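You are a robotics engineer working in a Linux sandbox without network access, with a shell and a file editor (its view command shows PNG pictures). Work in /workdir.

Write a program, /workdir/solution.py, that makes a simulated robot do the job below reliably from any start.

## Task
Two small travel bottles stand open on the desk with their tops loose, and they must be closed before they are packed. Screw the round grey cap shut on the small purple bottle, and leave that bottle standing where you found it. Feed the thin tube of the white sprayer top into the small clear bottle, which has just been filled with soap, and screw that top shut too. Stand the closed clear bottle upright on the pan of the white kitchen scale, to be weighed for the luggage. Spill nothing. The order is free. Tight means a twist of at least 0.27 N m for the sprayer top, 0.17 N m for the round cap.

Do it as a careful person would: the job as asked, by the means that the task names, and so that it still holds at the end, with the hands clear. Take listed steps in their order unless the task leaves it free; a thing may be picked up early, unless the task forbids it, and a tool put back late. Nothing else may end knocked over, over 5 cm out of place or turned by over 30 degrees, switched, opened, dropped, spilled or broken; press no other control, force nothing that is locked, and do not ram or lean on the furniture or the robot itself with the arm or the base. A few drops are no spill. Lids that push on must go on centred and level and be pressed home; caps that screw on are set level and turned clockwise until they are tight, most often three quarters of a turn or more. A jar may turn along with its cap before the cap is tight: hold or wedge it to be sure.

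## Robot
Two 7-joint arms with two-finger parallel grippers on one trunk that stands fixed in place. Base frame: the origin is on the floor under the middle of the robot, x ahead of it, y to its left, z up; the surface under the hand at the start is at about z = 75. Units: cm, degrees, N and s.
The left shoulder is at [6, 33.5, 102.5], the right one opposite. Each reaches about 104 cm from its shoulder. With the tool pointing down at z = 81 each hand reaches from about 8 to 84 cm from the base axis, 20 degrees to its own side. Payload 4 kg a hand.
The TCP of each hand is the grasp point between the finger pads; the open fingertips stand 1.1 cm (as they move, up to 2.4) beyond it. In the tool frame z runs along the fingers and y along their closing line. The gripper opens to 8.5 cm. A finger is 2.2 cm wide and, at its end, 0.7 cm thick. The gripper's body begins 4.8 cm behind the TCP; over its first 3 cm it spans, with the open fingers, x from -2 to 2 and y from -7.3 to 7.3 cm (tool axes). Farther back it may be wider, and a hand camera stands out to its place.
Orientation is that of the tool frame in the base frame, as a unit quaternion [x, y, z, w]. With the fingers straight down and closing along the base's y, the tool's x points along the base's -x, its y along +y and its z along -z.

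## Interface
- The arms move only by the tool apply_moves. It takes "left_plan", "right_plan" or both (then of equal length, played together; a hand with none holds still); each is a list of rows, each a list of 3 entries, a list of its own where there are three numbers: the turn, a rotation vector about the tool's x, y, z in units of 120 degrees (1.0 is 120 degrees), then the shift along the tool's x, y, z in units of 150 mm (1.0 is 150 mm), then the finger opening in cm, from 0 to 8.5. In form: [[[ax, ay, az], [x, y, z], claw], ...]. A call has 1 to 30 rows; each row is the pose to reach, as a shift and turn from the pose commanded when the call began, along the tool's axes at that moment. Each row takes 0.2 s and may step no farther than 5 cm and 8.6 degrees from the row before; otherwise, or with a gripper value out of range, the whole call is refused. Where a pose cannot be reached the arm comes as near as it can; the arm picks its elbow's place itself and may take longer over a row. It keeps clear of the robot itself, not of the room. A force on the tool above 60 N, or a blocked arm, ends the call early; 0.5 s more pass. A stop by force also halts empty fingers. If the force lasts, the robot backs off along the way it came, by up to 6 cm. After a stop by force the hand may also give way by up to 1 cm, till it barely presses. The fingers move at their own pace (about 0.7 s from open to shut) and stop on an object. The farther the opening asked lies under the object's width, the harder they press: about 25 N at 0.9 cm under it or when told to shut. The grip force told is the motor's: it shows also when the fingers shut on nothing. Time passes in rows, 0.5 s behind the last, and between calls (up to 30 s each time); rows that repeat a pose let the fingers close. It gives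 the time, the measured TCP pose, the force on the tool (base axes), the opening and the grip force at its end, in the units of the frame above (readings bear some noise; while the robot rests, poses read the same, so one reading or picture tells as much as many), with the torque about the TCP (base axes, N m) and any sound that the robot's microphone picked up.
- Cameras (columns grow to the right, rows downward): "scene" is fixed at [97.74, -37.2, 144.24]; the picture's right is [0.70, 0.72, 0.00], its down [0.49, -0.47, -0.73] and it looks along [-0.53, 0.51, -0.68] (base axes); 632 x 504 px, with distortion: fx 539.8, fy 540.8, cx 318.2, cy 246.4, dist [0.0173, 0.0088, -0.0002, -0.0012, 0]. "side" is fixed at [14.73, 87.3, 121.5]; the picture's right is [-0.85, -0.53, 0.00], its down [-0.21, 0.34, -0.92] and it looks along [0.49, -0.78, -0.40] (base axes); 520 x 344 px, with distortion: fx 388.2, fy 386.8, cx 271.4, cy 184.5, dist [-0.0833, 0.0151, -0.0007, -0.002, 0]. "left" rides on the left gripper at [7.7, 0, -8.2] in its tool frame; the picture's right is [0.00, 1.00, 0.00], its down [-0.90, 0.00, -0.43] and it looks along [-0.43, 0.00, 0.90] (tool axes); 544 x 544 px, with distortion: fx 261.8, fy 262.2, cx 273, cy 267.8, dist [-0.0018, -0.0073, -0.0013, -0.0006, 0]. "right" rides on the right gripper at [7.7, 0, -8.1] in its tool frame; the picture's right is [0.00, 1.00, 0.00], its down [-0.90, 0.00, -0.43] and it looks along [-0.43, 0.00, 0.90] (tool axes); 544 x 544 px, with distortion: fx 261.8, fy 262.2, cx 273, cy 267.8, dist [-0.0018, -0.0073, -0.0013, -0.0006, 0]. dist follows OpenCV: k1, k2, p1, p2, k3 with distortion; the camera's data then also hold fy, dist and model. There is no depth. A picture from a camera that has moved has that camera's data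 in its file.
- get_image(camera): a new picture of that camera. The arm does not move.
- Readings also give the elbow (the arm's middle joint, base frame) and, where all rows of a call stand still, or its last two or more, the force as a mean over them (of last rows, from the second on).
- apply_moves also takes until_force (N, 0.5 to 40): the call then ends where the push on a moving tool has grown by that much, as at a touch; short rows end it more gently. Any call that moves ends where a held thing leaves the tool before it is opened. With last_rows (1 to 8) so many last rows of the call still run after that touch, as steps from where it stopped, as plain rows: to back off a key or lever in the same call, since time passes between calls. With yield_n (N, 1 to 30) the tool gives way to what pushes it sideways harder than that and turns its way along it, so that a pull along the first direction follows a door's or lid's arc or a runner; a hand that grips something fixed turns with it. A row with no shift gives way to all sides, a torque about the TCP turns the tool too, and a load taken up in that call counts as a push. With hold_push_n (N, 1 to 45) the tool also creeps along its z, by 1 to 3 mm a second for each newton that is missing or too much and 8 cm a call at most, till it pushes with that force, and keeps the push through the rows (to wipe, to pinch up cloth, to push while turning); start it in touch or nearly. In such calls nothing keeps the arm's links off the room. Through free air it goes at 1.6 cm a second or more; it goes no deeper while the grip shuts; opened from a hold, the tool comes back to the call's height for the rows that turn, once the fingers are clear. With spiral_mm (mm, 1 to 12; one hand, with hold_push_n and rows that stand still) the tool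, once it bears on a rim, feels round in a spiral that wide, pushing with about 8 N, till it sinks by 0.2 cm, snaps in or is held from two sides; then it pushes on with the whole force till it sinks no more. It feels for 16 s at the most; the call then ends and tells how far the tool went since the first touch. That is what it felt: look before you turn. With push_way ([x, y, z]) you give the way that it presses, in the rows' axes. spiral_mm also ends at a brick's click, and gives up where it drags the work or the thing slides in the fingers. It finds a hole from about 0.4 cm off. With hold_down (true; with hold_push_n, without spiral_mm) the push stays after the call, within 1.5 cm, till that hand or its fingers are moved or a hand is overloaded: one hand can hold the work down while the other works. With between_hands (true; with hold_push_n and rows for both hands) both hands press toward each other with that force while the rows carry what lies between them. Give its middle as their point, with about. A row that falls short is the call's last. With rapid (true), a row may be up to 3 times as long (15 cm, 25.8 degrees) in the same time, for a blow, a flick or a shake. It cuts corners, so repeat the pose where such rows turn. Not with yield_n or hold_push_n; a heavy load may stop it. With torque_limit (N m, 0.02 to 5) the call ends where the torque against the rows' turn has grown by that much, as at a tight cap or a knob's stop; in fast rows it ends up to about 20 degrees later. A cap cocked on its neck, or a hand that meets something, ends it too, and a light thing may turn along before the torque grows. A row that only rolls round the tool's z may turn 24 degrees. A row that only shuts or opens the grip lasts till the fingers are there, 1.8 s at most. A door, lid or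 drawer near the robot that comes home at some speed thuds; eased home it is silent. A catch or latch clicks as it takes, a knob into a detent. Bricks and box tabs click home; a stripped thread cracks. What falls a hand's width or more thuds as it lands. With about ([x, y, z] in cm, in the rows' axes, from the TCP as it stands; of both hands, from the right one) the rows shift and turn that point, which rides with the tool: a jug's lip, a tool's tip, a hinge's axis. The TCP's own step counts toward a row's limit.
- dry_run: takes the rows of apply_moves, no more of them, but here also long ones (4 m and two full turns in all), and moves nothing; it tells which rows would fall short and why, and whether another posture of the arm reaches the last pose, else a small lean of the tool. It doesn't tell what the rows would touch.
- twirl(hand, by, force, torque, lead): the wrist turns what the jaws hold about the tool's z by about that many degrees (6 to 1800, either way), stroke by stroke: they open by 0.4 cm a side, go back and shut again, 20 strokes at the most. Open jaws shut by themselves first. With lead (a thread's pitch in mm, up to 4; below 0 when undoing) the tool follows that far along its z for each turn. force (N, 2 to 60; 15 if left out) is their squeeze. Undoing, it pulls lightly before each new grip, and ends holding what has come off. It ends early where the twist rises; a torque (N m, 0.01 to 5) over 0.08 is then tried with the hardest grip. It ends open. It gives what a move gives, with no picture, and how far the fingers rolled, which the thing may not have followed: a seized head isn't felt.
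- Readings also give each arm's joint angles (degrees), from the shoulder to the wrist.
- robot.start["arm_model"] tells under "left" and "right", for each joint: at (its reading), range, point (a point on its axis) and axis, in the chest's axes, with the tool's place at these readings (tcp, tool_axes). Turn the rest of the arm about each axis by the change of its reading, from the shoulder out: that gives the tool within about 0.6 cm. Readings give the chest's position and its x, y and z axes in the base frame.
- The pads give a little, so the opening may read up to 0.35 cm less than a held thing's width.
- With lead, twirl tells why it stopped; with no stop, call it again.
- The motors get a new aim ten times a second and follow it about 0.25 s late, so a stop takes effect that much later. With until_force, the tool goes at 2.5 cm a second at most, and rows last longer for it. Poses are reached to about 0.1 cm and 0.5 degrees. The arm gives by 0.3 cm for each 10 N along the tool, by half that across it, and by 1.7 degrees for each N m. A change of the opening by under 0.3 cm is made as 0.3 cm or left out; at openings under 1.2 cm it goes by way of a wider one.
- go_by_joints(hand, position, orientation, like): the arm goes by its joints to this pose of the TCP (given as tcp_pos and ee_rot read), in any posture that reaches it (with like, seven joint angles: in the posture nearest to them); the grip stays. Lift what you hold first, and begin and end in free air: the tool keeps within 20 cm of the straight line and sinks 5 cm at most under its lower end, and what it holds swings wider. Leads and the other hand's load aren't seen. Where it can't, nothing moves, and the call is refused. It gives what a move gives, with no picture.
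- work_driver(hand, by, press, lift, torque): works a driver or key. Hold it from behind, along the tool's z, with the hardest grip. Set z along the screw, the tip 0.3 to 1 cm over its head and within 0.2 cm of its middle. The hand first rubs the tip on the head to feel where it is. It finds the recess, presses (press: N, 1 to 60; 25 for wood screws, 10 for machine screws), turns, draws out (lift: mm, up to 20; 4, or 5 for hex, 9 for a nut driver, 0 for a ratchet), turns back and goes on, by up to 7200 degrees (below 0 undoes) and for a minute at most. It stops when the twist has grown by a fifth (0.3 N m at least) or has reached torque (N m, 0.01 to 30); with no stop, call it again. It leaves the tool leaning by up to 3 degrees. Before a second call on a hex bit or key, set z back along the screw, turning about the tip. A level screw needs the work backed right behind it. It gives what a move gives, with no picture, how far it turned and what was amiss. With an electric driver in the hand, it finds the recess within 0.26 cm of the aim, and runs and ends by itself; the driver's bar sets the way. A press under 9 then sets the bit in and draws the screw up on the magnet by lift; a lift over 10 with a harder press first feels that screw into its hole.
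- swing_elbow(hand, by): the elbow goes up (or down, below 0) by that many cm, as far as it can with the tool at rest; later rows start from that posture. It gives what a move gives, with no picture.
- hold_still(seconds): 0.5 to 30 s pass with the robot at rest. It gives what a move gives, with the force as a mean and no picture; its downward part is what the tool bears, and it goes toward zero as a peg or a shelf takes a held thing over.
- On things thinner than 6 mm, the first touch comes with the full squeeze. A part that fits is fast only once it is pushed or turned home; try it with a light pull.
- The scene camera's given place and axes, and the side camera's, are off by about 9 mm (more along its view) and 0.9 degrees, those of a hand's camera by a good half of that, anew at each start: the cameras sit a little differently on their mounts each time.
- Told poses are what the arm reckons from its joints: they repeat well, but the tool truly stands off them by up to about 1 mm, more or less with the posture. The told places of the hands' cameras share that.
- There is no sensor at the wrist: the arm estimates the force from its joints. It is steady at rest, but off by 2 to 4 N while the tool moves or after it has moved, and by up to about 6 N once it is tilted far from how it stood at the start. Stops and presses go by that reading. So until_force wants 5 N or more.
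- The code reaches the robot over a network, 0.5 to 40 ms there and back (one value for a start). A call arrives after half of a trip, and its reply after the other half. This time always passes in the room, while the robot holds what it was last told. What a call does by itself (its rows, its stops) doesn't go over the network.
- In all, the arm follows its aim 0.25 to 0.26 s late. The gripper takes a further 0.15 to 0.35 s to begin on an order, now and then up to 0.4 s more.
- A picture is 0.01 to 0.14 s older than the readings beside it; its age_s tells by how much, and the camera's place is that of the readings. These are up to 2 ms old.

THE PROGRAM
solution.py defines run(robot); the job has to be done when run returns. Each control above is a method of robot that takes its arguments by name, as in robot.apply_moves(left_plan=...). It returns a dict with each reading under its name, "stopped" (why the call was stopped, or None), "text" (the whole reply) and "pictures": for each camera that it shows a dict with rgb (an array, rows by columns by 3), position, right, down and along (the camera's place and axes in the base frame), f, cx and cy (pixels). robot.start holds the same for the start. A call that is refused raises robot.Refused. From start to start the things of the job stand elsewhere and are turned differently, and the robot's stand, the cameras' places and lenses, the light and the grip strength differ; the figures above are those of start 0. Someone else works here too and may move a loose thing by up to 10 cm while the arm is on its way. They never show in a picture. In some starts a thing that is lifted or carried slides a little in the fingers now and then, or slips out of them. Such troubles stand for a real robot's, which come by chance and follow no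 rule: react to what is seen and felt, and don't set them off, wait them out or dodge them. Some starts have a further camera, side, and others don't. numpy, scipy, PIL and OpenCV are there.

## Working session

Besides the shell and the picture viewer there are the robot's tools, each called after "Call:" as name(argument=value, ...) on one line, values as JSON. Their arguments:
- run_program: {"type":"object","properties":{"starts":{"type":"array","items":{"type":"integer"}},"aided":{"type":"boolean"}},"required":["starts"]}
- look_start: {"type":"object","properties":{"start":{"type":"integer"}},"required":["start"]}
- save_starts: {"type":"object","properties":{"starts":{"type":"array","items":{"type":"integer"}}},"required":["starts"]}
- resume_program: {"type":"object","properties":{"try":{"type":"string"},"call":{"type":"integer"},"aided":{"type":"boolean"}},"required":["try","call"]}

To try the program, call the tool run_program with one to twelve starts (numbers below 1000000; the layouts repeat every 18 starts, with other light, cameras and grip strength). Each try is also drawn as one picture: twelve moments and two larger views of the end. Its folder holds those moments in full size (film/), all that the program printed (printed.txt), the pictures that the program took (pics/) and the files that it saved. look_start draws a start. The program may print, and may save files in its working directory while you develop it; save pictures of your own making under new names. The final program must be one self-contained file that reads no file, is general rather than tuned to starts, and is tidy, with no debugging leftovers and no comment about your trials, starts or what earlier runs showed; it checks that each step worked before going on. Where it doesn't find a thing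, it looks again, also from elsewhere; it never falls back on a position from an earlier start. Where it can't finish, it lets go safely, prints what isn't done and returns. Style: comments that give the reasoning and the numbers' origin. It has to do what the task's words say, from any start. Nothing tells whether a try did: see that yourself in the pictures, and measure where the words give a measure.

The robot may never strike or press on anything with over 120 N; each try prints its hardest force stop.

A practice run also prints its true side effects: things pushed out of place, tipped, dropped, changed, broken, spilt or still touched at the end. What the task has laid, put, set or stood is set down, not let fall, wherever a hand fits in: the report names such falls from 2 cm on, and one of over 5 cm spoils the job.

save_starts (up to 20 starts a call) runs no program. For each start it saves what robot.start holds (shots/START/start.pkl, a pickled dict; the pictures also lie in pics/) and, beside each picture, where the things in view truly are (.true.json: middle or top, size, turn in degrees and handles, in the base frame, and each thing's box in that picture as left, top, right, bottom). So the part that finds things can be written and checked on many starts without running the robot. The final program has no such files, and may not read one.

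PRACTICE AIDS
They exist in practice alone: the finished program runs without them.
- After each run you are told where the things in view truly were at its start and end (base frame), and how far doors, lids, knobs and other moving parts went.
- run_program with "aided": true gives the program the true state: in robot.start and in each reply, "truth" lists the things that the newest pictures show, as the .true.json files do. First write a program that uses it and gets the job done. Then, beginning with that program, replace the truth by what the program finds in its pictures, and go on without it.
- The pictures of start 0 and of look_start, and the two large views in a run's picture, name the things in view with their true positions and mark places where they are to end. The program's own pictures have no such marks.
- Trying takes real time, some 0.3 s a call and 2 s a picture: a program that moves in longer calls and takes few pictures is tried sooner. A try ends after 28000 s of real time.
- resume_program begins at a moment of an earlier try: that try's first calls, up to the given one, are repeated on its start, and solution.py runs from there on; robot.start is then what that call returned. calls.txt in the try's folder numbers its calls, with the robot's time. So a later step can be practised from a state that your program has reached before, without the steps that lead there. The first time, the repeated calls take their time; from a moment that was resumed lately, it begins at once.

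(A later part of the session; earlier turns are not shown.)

View /workdir/runs/034_start77/film.png

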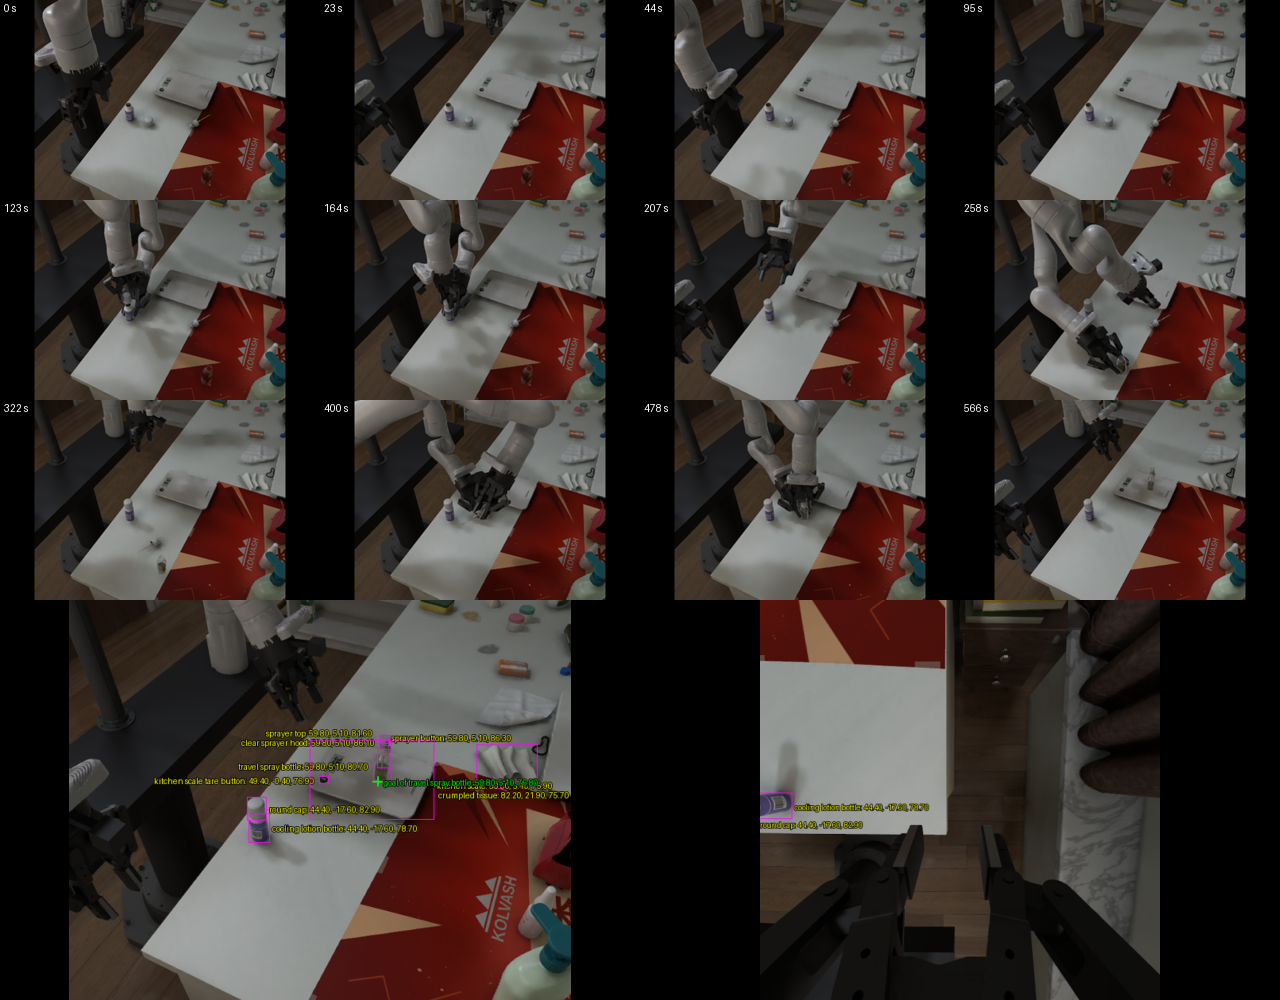

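```bash
cd /workdir; ls runs/034_start77 runs/034_start77/film; ls runs/034_start77/pics | grep png | tr '\n' ' '; cat dev/mont.py
```

```text
runs/034_start77:
calls.txt
film
film.png
pics
printed.txt
solution.py

runs/034_start77/film:
00_0s.png
01_23s.png
02_44s.png
03_95s.png
04_123s.png
05_164s.png
06_207s.png
07_258s.png
08_322s.png
09_400s.png
10_478s.png
11_566s.png
000_left.png 000_right.png 000_scene.png 000_side.png 008_left.png 012_left.png 014_left.png 017_left.png 019_left.png 021_left.png 028_right.png 032_right.png 034_right.png 036_right.png 039_right.png 041_right.png 051_left.png 053_left.png 055_left.png 058_left.png 062_right.png 065_right.png 067_right.png 073_right.png 074_left.png 098_left.png 107_right.png 109_right.png 111_right.png 113_right.png 117_right.png 124_right.png 132_left.png 134_left.png 136_left.png 138_left.png 143_right.png 145_right.png 147_right.png 161_left.png 165_left.png 167_left.png 169_left.png 171_left.png 173_left.png 180_right.png 183_right.png 185_right.png 187_right.png 189_right.png 192_right.png 198_right.png 200_right.png 202_right.png 205_right.png 209_right.png 216_right.png 224_left.png 226_left.png 229_left.png 231_left.png 235_right.png 237_right.png 239_right.png 247_right.png 248_left.png 251_right.png 252_left.png 290_right.png 296_left.png 302_left.png 307_left.png import sys,cv2,numpy as np
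def mont(ims,out,cols=3,size=None):
    ims=[cv2.imread(i) if isinstance(i,str) else i for i in ims]
    H=max(i.shape[0] for i in ims); W=max(i.shape[1] for i in ims)
    rows=(len(ims)+cols-1)//cols
    M=np.zeros((H*rows,W*cols,3),np.uint8)
    for k,i in enumerate(ims):
        r,c=divmod(k,cols); M[r*H:r*H+i.shape[0],c*W:c*W+i.shape[1]]=i
    if size: M=cv2.resize(M,None,fx=size,fy=size,interpolation=cv2.INTER_CUBIC if size>1 else cv2.INTER_AREA)
    cv2.imwrite(out,M)
if __name__=='__main__':
    mont(sys.argv[3:],sys.argv[1],int(sys.argv[2]))
```

```bash
cd /workdir/runs/034_start77/pics; python /workdir/dev/mont.py /tmp/m.png 3 143_right.png 145_right.png 147_right.png 161_left.png 173_left.png 189_right.png
```

```text
(no output)
```

View /tmp/m.png

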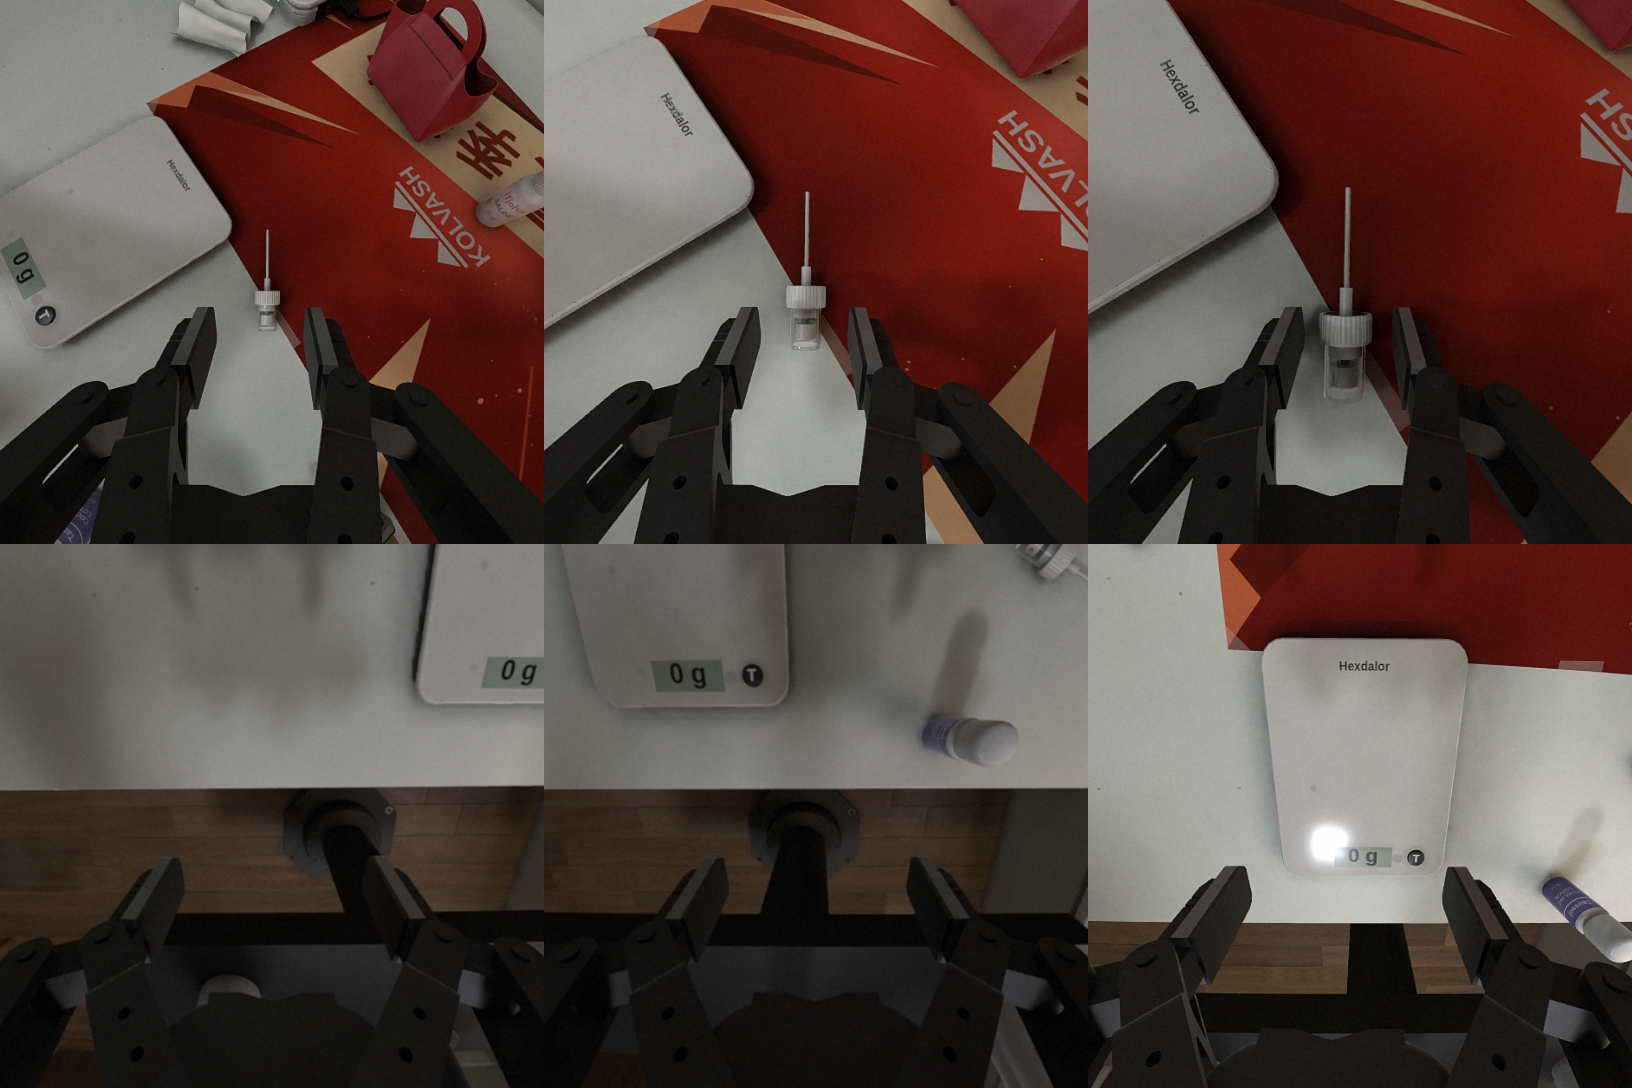

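Call:
run_program(starts=[78,79,80,81,82,83])

```text
start 78: the program ran to its end; ended at 427 s after 175 calls; force stops 0; side effects: none; picture: runs/035_start78/film.png
truly, at the start (base frame, cm): cooling lotion bottle middle [68.0, 5.6, 78.7], turned -70.0 degrees; travel spray bottle middle [76.5, -15.9, 78.9], turned 142.0 degrees; kitchen scale pan top [64.8, 40.9, 76.8], turned -90.0 degrees; round cap middle [57.0, -12.0, 76.5], turned -90.0 degrees; kitchen scale tare button middle [54.4, 35.4, 76.9], slid to -0.0 (shut 0.0, open 0.2); kitchen scale middle [63.0, 40.9, 75.9], turned -90.0 degrees; sprayer top middle [74.1, -3.3, 76.6], turned -24.0 degrees; clear sprayer hood middle [71.5, -7.1, 76.1], turned -24.0 degrees; sprayer button middle [71.5, -7.2, 76.1], slid to -0.0 (shut 0.0, open 0.4); right desk drawer middle [64.0, -5.3, 64.9], slid to 0.0 (shut 0.0, open 35.0)
truly, at the end (base frame, cm): cooling lotion bottle middle [67.8, 5.6, 78.7], turned -77.0 degrees; travel spray bottle middle [64.9, 40.7, 80.7], turned 170.0 degrees; kitchen scale pan top [64.8, 40.9, 76.8], turned -90.0 degrees; clear sprayer hood middle [64.9, 40.7, 86.1], turned -58.0 degrees; sprayer button middle [64.9, 40.7, 86.3], slid to -0.0 (shut 0.0, open 0.4); sprayer top middle [64.9, 40.7, 81.6], turned -58.0 degrees; kitchen scale tare button middle [54.4, 35.4, 76.9], slid to -0.0 (shut 0.0, open 0.2); kitchen scale middle [63.0, 40.9, 75.9], turned -90.0 degrees; tissue middle [85.8, 47.9, 75.4], its own corners [[81.0, 57.9, 75.0], [77.9, 39.3, 75.4], [83.8, 46.2, 76.1], [94.7, 55.4, 75.1]], 85% lying open; round cap middle [67.8, 5.6, 82.9], turned -6.0 degrees; crumpled tissue middle [87.2, 26.9, 75.7], its own corners [[80.5,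 28.2, 76.0], [85.8, 20.4, 75.8], [93.8, 24.9, 75.6], [90.3, 33.6, 75.5]], 74% lying open; pocket tissue pack middle [81.8, 65.2, 76.1], turned 10.0 degrees; hair tie crimp middle [93.3, 38.0, 75.2], turned 135.0 degrees; hair tie middle [93.5, 36.5, 75.2]
truly, parts that move: kitchen scale tare button slides from 0 (shut) to 2 (open) mm: -0 at the start, -0 to -0 on the way, -0 at the end; sprayer button slides from 0 (shut) to 4 (open) mm: -0 at the start, -0 to -0 on the way, -0 at the end; right desk drawer slides from 0 (shut) to 350 (open) mm: 0 at the start, 0 to 0 on the way, 0 at the end; left desk drawer slides from 0 (shut) to 350 (open) mm: 0 at the start, 0 to 0 on the way, 0 at the end; hand soap pump slides from 0 (shut) to 13 (open) mm: -0 at the start, -0 to -0 on the way, -0 at the end; laptop lid turns from 0 (shut) to 135 (open) degrees: -0 at the start, -0 to -0 on the way, -0 at the end

start 79: the program ran to its end; ended at 421 s after 184 calls; force stops 0; side effects: none; picture: runs/035_start79/film.png
truly, at the start (base frame, cm): cooling lotion bottle middle [45.4, 11.0, 78.7], turned 105.0 degrees; travel spray bottle middle [78.2, -6.2, 78.9], turned 57.0 degrees; kitchen scale pan top [59.8, 38.1, 76.8], turned -90.0 degrees; round cap middle [52.0, -7.0, 76.5], turned -90.0 degrees; kitchen scale tare button middle [49.4, 32.6, 76.9], slid to -0.0 (shut 0.0, open 0.2); kitchen scale middle [58.0, 38.1, 75.9], turned -90.0 degrees; clear sprayer hood middle [66.5, -2.1, 76.1], turned -24.0 degrees; sprayer button middle [66.5, -2.2, 76.1], slid to -0.0 (shut 0.0, open 0.4); sprayer top middle [69.1, 1.7, 76.6], turned -24.0 degrees; right desk drawer middle [59.0, -0.3, 64.9], slid to 0.0 (shut 0.0, open 35.0);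 hand soap pump middle [92.6, -18.6, 93.7], slid to -0.0 (shut 0.0, open 1.3); crumpled tissue middle [82.2, 31.9, 75.7], its own corners [[75.5, 33.2, 76.0], [80.8, 25.5, 75.8], [88.8, 29.9, 75.6], [85.3, 38.6, 75.5]], 74% lying open; hand soap bottle collar middle [93.4, -19.3, 83.6], turned -132.0 degrees
truly, at the end (base frame, cm): cooling lotion bottle middle [45.2, 10.9, 78.7], turned 100.0 degrees; travel spray bottle middle [59.9, 38.2, 80.7], turned 111.0 degrees; kitchen scale pan top [59.8, 38.1, 76.8], turned -90.0 degrees; clear sprayer hood middle [59.9, 38.2, 86.1], turned 33.0 degrees; sprayer button middle [59.9, 38.2, 86.3], slid to -0.0 (shut 0.0, open 0.4); sprayer top middle [59.9, 38.2, 81.6], turned 33.0 degrees; kitchen scale tare button middle [49.4, 32.6, 76.9], slid to -0.0 (shut 0.0, open 0.2); kitchen scale middle [58.0, 38.1, 75.9], turned -90.0 degrees; round cap middle [45.2, 10.9, 82.9], turned -115.0 degrees; crumpled tissue middle [82.2, 31.9, 75.7], its own corners [[75.5, 33.2, 76.0], [80.8, 25.5, 75.8], [88.8, 29.9, 75.6], [85.3, 38.6, 75.5]], 74% lying open; tissue middle [80.8, 53.0, 75.4], its own corners [[76.0, 62.9, 75.0], [72.9, 44.3, 75.4], [78.8, 51.2, 76.1], [89.7, 60.4, 75.1]], 85% lying open
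truly, parts that move: kitchen scale tare button slides from 0 (shut) to 2 (open) mm: -0 at the start, -0 to -0 on the way, -0 at the end; sprayer button slides from 0 (shut) to 4 (open) mm: -0 at the start, -0 to -0 on the way, -0 at the end; right desk drawer slides from 0 (shut) to 350 (open) mm: 0 at the start, 0 to 0 on the way, 0 at the end; hand soap pump slides from 0 (shut) to 13 (open) mm: -0 at the start, -0 to -0 on the way, -0 at the end; laptop lid turns from 0 (shut) to 135 (open) degrees: -0 at the start, -0 to -0 on the way, -0 at the end

start 80: the program ran to its end; ended at 433 s after 172 calls; force stops 0; side effects: none; picture: runs/035_start80/film.png
truly, at the start (base frame, cm): cooling lotion bottle middle [49.2, 9.6, 78.7], turned 38.0 degrees; travel spray bottle middle [80.4, -0.2, 78.9], turned 158.0 degrees; kitchen scale pan top [60.7, 24.0, 76.8], turned -90.0 degrees; kitchen scale tare button middle [50.3, 18.5, 76.9], slid to -0.0 (shut 0.0, open 0.2); kitchen scale middle [58.9, 24.0, 75.9], turned -90.0 degrees; round cap middle [57.0, -12.0, 76.5], turned -90.0 degrees; clear sprayer hood middle [71.5, -7.1, 76.1], turned -24.0 degrees; sprayer button middle [71.5, -7.2, 76.1], slid to -0.0 (shut 0.0, open 0.4)
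truly, at the end (base frame, cm): cooling lotion bottle middle [49.0, 9.5, 78.7], turned 26.0 degrees; travel spray bottle middle [60.8, 23.9, 80.7], turned -132.0 degrees; kitchen scale pan top [60.7, 24.0, 76.8], turned -90.0 degrees; clear sprayer hood middle [60.8, 23.9, 86.1], turned 41.0 degrees; sprayer button middle [60.8, 23.9, 86.3], slid to -0.0 (shut 0.0, open 0.4); sprayer top middle [60.8, 23.9, 81.6], turned 41.0 degrees; kitchen scale tare button middle [50.3, 18.5, 76.9], slid to -0.0 (shut 0.0, open 0.2); round cap middle [49.0, 9.5, 82.9], turned -132.0 degrees; kitchen scale middle [58.9, 24.0, 75.9], turned -90.0 degrees; crumpled tissue middle [87.2, 26.9, 75.7], its own corners [[80.5, 28.2, 76.0], [85.8, 20.4, 75.8], [93.8, 24.9, 75.6], [90.3, 33.6, 75.5]], 74% lying open; right desk drawer middle [64.0, -5.3, 64.9], slid to 0.0 (shut 0.0, open 35.0)
truly, parts that move: kitchen scale tare button slides from 0 (shut) to 2 (open) mm: -0 at the start, -0 to -0 on the way, -0 at the end; sprayer button slides from 0 (shut) to 4 (open) mm: -0 at the start, -0 to -0 on the way, -0 at the end; right desk drawer slides from 0 (shut) to 350 (open) mm: 0 at the start, 0 to 0 on the way, 0 at the end; left desk drawer slides from 0 (shut) to 350 (open) mm: 0 at the start, 0 to 0 on the way, 0 at the end; laptop lid turns from 0 (shut) to 135 (open) degrees: -0 at the start, -0 to -0 on the way, -0 at the end; hand soap pump slides from 0 (shut) to 13 (open) mm: -0 at the start, -0 to -0 on the way, -0 at the end

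start 81: the program ran to its end; ended at 439 s after 178 calls; force stops 0; side effects: none; picture: runs/035_start81/film.png
truly, at the start (base frame, cm): cooling lotion bottle middle [62.5, 6.3, 78.7], turned 104.0 degrees; travel spray bottle middle [90.4, 1.7, 78.9], turned 91.0 degrees; kitchen scale pan top [55.0, 24.0, 76.8], turned -90.0 degrees; round cap middle [57.0, -12.0, 76.5], turned -90.0 degrees; kitchen scale tare button middle [44.6, 18.5, 76.9], slid to -0.0 (shut 0.0, open 0.2); kitchen scale middle [53.2, 24.0, 75.9], turned -90.0 degrees; clear sprayer hood middle [71.5, -7.1, 76.1], turned -24.0 degrees; sprayer button middle [71.5, -7.2, 76.1], slid to -0.0 (shut 0.0, open 0.4); sprayer top middle [74.1, -3.3, 76.6], turned -24.0 degrees; right desk drawer middle [64.0, -5.3, 64.9], slid to 0.0 (shut 0.0, open 35.0)
truly, at the end (base frame, cm): cooling lotion bottle middle [62.3, 6.4, 78.7], turned 100.0 degrees; travel spray bottle middle [54.8, 24.1, 80.7], turned -178.0 degrees; kitchen scale pan top [55.0, 24.0, 76.8], turned -90.0 degrees; clear sprayer hood middle [54.8, 24.1, 86.1], turned -10.0 degrees; sprayer button middle [54.8, 24.1, 86.3], slid to -0.0 (shut 0.0, open 0.4); sprayer top middle [54.8, 24.1, 81.6], turned -10.0 degrees; kitchen scale tare button middle [44.6, 18.5, 76.9], slid to -0.0 (shut 0.0, open 0.2); kitchen scale middle [53.2, 24.0, 75.9], turned -90.0 degrees; round cap middle [62.3, 6.4, 82.9], turned -145.0 degrees; right desk drawer middle [64.0, -5.3, 64.9], slid to 0.0 (shut 0.0, open 35.0); crumpled tissue middle [87.2, 26.9, 75.7], its own corners [[80.5, 28.2, 76.0], [85.8, 20.4, 75.8], [93.8, 24.9, 75.6], [90.3, 33.6, 75.5]], 74% lying open
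truly, parts that move: kitchen scale tare button slides from 0 (shut) to 2 (open) mm: -0 at the start, -0 to -0 on the way, -0 at the end; sprayer button slides from 0 (shut) to 4 (open) mm: -0 at the start, -0 to -0 on the way, -0 at the end; right desk drawer slides from 0 (shut) to 350 (open) mm: 0 at the start, 0 to 0 on the way, 0 at the end; left desk drawer slides from 0 (shut) to 350 (open) mm: 0 at the start, 0 to 0 on the way, 0 at the end; laptop lid turns from 0 (shut) to 135 (open) degrees: -0 at the start, -0 to -0 on the way, -0 at the end; hand soap pump slides from 0 (shut) to 13 (open) mm: -0 at the start, -0 to -0 on the way, -0 at the end

start 82: the program ran to its end; ended at 475 s after 208 calls; force stops 0; side effects: none; picture: runs/035_start82/film.png
truly, at the start (base frame, cm): cooling lotion bottle middle [58.1, -31.5, 78.7], turned 142.0 degrees; travel spray bottle middle [78.5, -7.6, 78.9], turned 138.0 degrees; kitchen scale pan top [59.8, 10.8, 76.8], turned -90.0 degrees; kitchen scale tare button middle [49.4, 5.3, 76.9], slid to -0.0 (shut 0.0, open 0.2); round cap middle [52.0, -12.0, 76.5], turned -90.0 degrees; kitchen scale middle [58.0, 10.8, 75.9], turned -90.0 degrees; clear sprayer hood middle [66.5, -7.1, 76.1], turned -24.0 degrees; sprayer button middle [66.5, -7.2, 76.1], slid to -0.0 (shut 0.0, open 0.4)
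truly, at the end (base frame, cm): cooling lotion bottle middle [58.0, -31.5, 78.7], turned 139.0 degrees; travel spray bottle middle [59.7, 10.5, 80.7], turned 159.0 degrees; kitchen scale pan top [59.8, 10.8, 76.8], turned -90.0 degrees; kitchen scale tare button middle [49.4, 5.3, 76.9], slid to -0.0 (shut 0.0, open 0.2); clear sprayer hood middle [59.7, 10.5, 86.1], turned -30.0 degrees; sprayer button middle [59.7, 10.5, 86.3], slid to -0.0 (shut 0.0, open 0.4); sprayer top middle [59.7, 10.5, 81.6], turned -30.0 degrees; kitchen scale middle [58.0, 10.8, 75.9], turned -90.0 degrees; round cap middle [58.0, -31.5, 82.9], turned -173.0 degrees; crumpled tissue middle [82.2, 26.9, 75.7], its own corners [[75.5, 28.2, 76.0], [80.8, 20.4, 75.8], [88.8, 24.9, 75.6], [85.3, 33.6, 75.5]], 74% lying open
truly, parts that move: kitchen scale tare button slides from 0 (shut) to 2 (open) mm: -0 at the start, -0 to -0 on the way, -0 at the end; sprayer button slides from 0 (shut) to 4 (open) mm: -0 at the start, -0 to -0 on the way, -0 at the end; right desk drawer slides from 0 (shut) to 350 (open) mm: 0 at the start, 0 to 0 on the way, 0 at the end; laptop lid turns from 0 (shut) to 135 (open) degrees: -0 at the start, -0 to -0 on the way, -0 at the end; hand soap pump slides from 0 (shut) to 13 (open) mm: -0 at the start, -0 to -0 on the way, -0 at the end
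Trouble in closing the purple bottle: the purple bottle is not where it was

start 83: the program ran to its end; ended at 475 s after 206 calls; force stops 0; side effects: none; picture: runs/035_start83/film.png
truly, at the start (base frame, cm): cooling lotion bottle middle [63.2, -29.3, 78.7], turned 14.0 degrees; travel spray bottle middle [80.6, 18.8, 78.9], turned 91.0 degrees; kitchen scale pan top [64.8, 10.1, 76.8], turned -90.0 degrees; kitchen scale tare button middle [54.4, 4.6, 76.9], slid to -0.0 (shut 0.0, open 0.2); round cap middle [57.0, -7.0, 76.5], turned -90.0 degrees; kitchen scale middle [63.0, 10.1, 75.9], turned -90.0 degrees
truly, at the end (base frame, cm): cooling lotion bottle middle [63.0, -29.2, 78.7], turned -3.0 degrees; travel spray bottle middle [64.7, 9.8, 80.7], turned 110.0 degrees; kitchen scale pan top [64.8, 10.1, 76.8], turned -90.0 degrees; kitchen scale tare button middle [54.4, 4.6, 76.9], slid to -0.0 (shut 0.0, open 0.2); clear sprayer hood middle [64.7, 9.8, 86.1], turned -8.0 degrees; sprayer button middle [64.7, 9.8, 86.3], slid to -0.0 (shut 0.0, open 0.4); sprayer top middle [64.7, 9.8, 81.6], turned -8.0 degrees; kitchen scale middle [63.0, 10.1, 75.9], turned -90.0 degrees; round cap middle [63.0, -29.2, 82.9], turned 163.0 degrees; right desk drawer middle [64.0, -0.3, 64.9], slid to 0.0 (shut 0.0, open 35.0)
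truly, parts that move: kitchen scale tare button slides from 0 (shut) to 2 (open) mm: -0 at the start, -0 to -0 on the way, -0 at the end; sprayer button slides from 0 (shut) to 4 (open) mm: -0 at the start, -0 to -0 on the way, -0 at the end; right desk drawer slides from 0 (shut) to 350 (open) mm: 0 at the start, 0 to 0 on the way, 0 at the end; hand soap pump slides from 0 (shut) to 13 (open) mm: -0 at the start, -0 to -0 on the way, -0 at the end; laptop lid turns from 0 (shut) to 135 (open) degrees: -0 at the start, -0 to -0 on the way, -0 at the end
```

View /workdir/runs/035_start82/film.png

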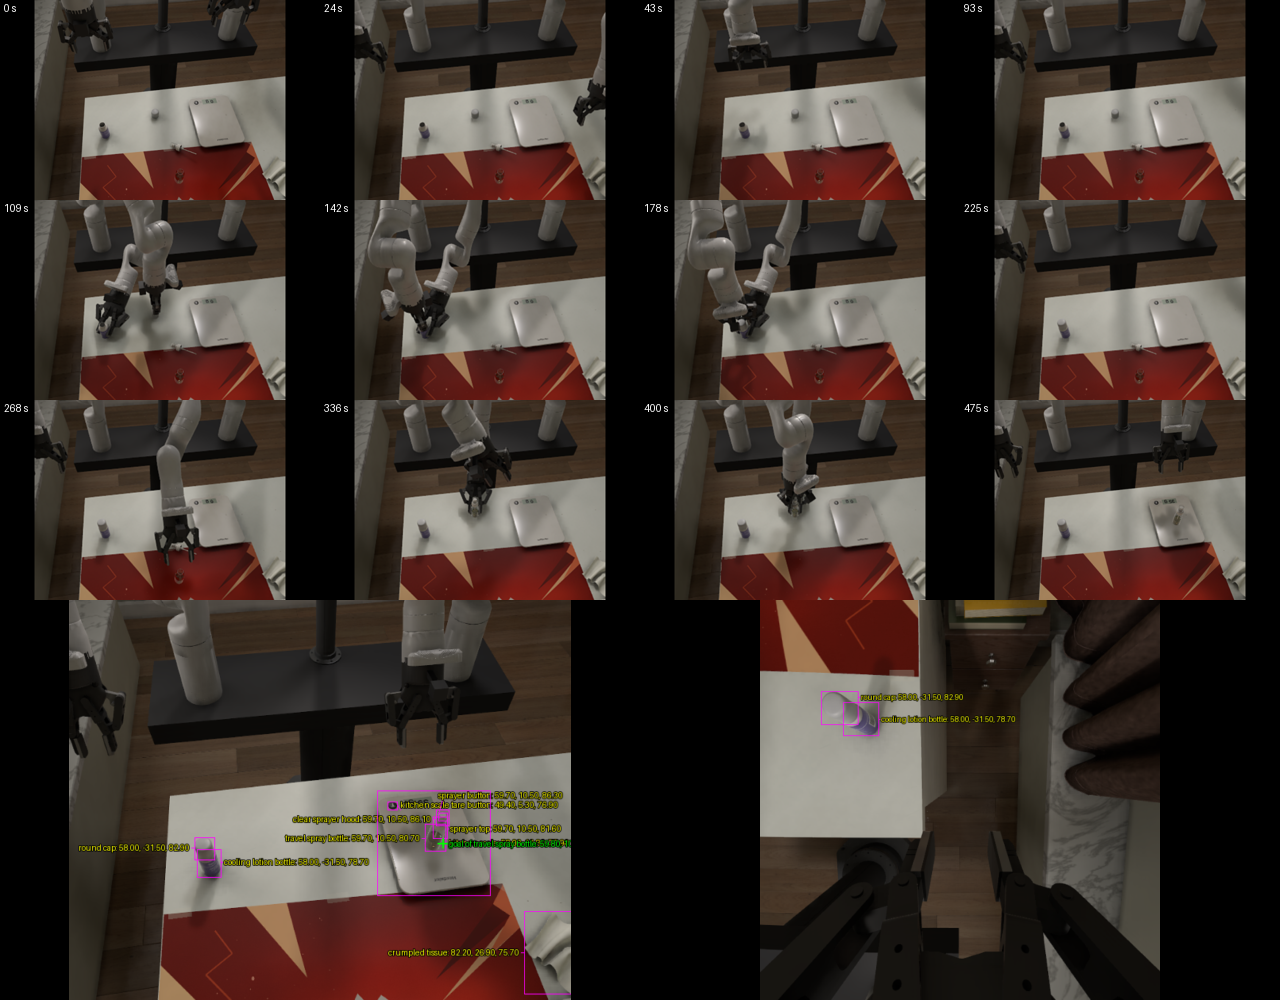

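```bash
cd /workdir; ls runs/035_start82/pics | grep png | tr '\n' ' '; awk '{printf "%s:%s:%s ", $1,$2,substr($4,1,3)}' runs/035_start82/calls.txt | cut -c1-2200
```

```text
000_left.png 000_right.png 000_scene.png 000_side.png 008_left.png 011_left.png 014_left.png 016_left.png 018_left.png 021_left.png 028_right.png 031_right.png 034_right.png 036_right.png 038_right.png 041_right.png 050_left.png 052_left.png 054_left.png 056_left.png 061_right.png 064_right.png 066_right.png 073_right.png 074_left.png 098_left.png 105_left.png 108_left.png 111_left.png 113_left.png 115_left.png 117_left.png 124_right.png 127_right.png 129_right.png 132_right.png 134_right.png 136_right.png 143_left.png 146_left.png 148_left.png 150_left.png 154_left.png 161_left.png 164_left.png 166_left.png 168_left.png 171_left.png 175_right.png 177_right.png 179_right.png 186_right.png 187_left.png 190_right.png 191_left.png 230_right.png 236_left.png 242_left.png 246_left.png 1:3.3:go_ 2:6.6:go_ 3:12.0:go_ 4:17.3:go_ 5:17.4:get 6:19.5:go_ 7:21.4:go_ 8:21.4:get 9:23.7:go_ 10:23.8:get 11:26.9:go_ 12:26.9:get 13:28.3:go_ 14:28.4:get 15:31.2:go_ 16:31.3:get 17:34.7:go_ 18:37.7:go_ 19:40.4:go_ 20:43.0:go_ 21:43.0:get 22:45.1:go_ 23:47.0:go_ 24:47.1:get 25:49.3:go_ 26:49.4:get 27:51.8:go_ 28:51.8:get 29:53.2:go_ 30:53.2:get 31:55.4:go_ 32:55.4:get 33:86.5:app 34:89.5:go_ 35:92.6:go_ 36:95.4:go_ 37:98.1:go_ 38:98.1:get 39:99.6:app 40:99.6:get 41:100.8:app 42:100.8:get 43:102.3:app 44:102.3:get 45:103.5:app 46:105.5:go_ 47:107.4:go_ 48:107.4:get 49:109.1:app 50:109.1:get 51:110.1:app 52:110.2:get 53:111.8:app 54:113.6:app 55:115.8:go_ 56:118.1:go_ 57:119.5:app 58:119.5:get 59:119.5:get 60:120.5:app 61:124.7:app 62:131.9:twi 63:134.1:app 64:141.6:twi 65:143.7:app 66:151.3:twi 67:153.4:app 68:161.1:twi 69:163.5:app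 70:178.1:twi 71:189.9:twi 72:191.0:app 73:193.4:go_ 74:195.0:app 75:196.5:app 76:196.6:get 77:197.9:app 78:199.9:go_ 79:201.8:go_ 80:203.7:go_ 81:205.4:go_ 82:205.5:get 83:207.6:go_ 84:209.5:go_ 85:209.5:get 86:211.8:go_ 87:211.9:get 88:214.2:go_ 89:214.3:get 90:215.8:go_ 91:215.9:get 92:218.0:go_ 93:218.0:get 94:219.4:app 95:222.4:go_ 96:225.4:go_ 97:228.1:go_ 98:230.7:go_ 99:230.7:get 100:232.8:go_ 101:234.7:go_ 102:234.8:get 103:237.1:go_ 104:237.1:get 105:239.4:go_ 106:239.5:get 107:240.9:go_ 108:240.9:get 109:243.1:go_ 110:243.1:get 111:254.1:app 112:257.1:go_ 113:260.1:go_ 114:263.3:go_ 115:266.5:go_ 116:266.6:get 117:267.8:app 118:267.8:get 119:269.2:app 120:269.2:get 121:270.8:app 122:270.9:get 123:272.0:app 124:273.7:app 125:277.1:app 126:277.1:get 127:277.9:app 128:280.7:app 129:282.3:app 130:283.4:app 131:284.7:app 132:284.8:get 133:286.8:app 134:289.4:go_ 135:289.4:get 136:290.8:app 137:290.8:get 138:292.2:app 139:292.3:get 140:293.1:app 141:294.4:app 142:294.5:get 143:295.9:app 144:300.3:go_ 145:300.4:get 146:302.0:app 147:302.0:get 148:303.2:app 149:303.3:get 150:304.7:app 151:306.4:app 152:310.6:go_ 153:316.0:go_ 154:317.3:app 155:317.4:get 156:317.4:get 157:318.4:app 158:319.3:app 159:319.3:get 160:319.4:get 161:320.3:app 162:326.9:app 163:329.2:app 164:330.8:app 165:332.3:app 166:333.4:app 167:335.7:go_ 168:337.8:go
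```

```bash
cd /workdir/runs; python /workdir/dev/mont.py /tmp/m.png 3 035_start82/pics/050_left.png 035_start82/pics/098_left.png 034_start77/pics/098_left.png
```

```text
(no output)
```

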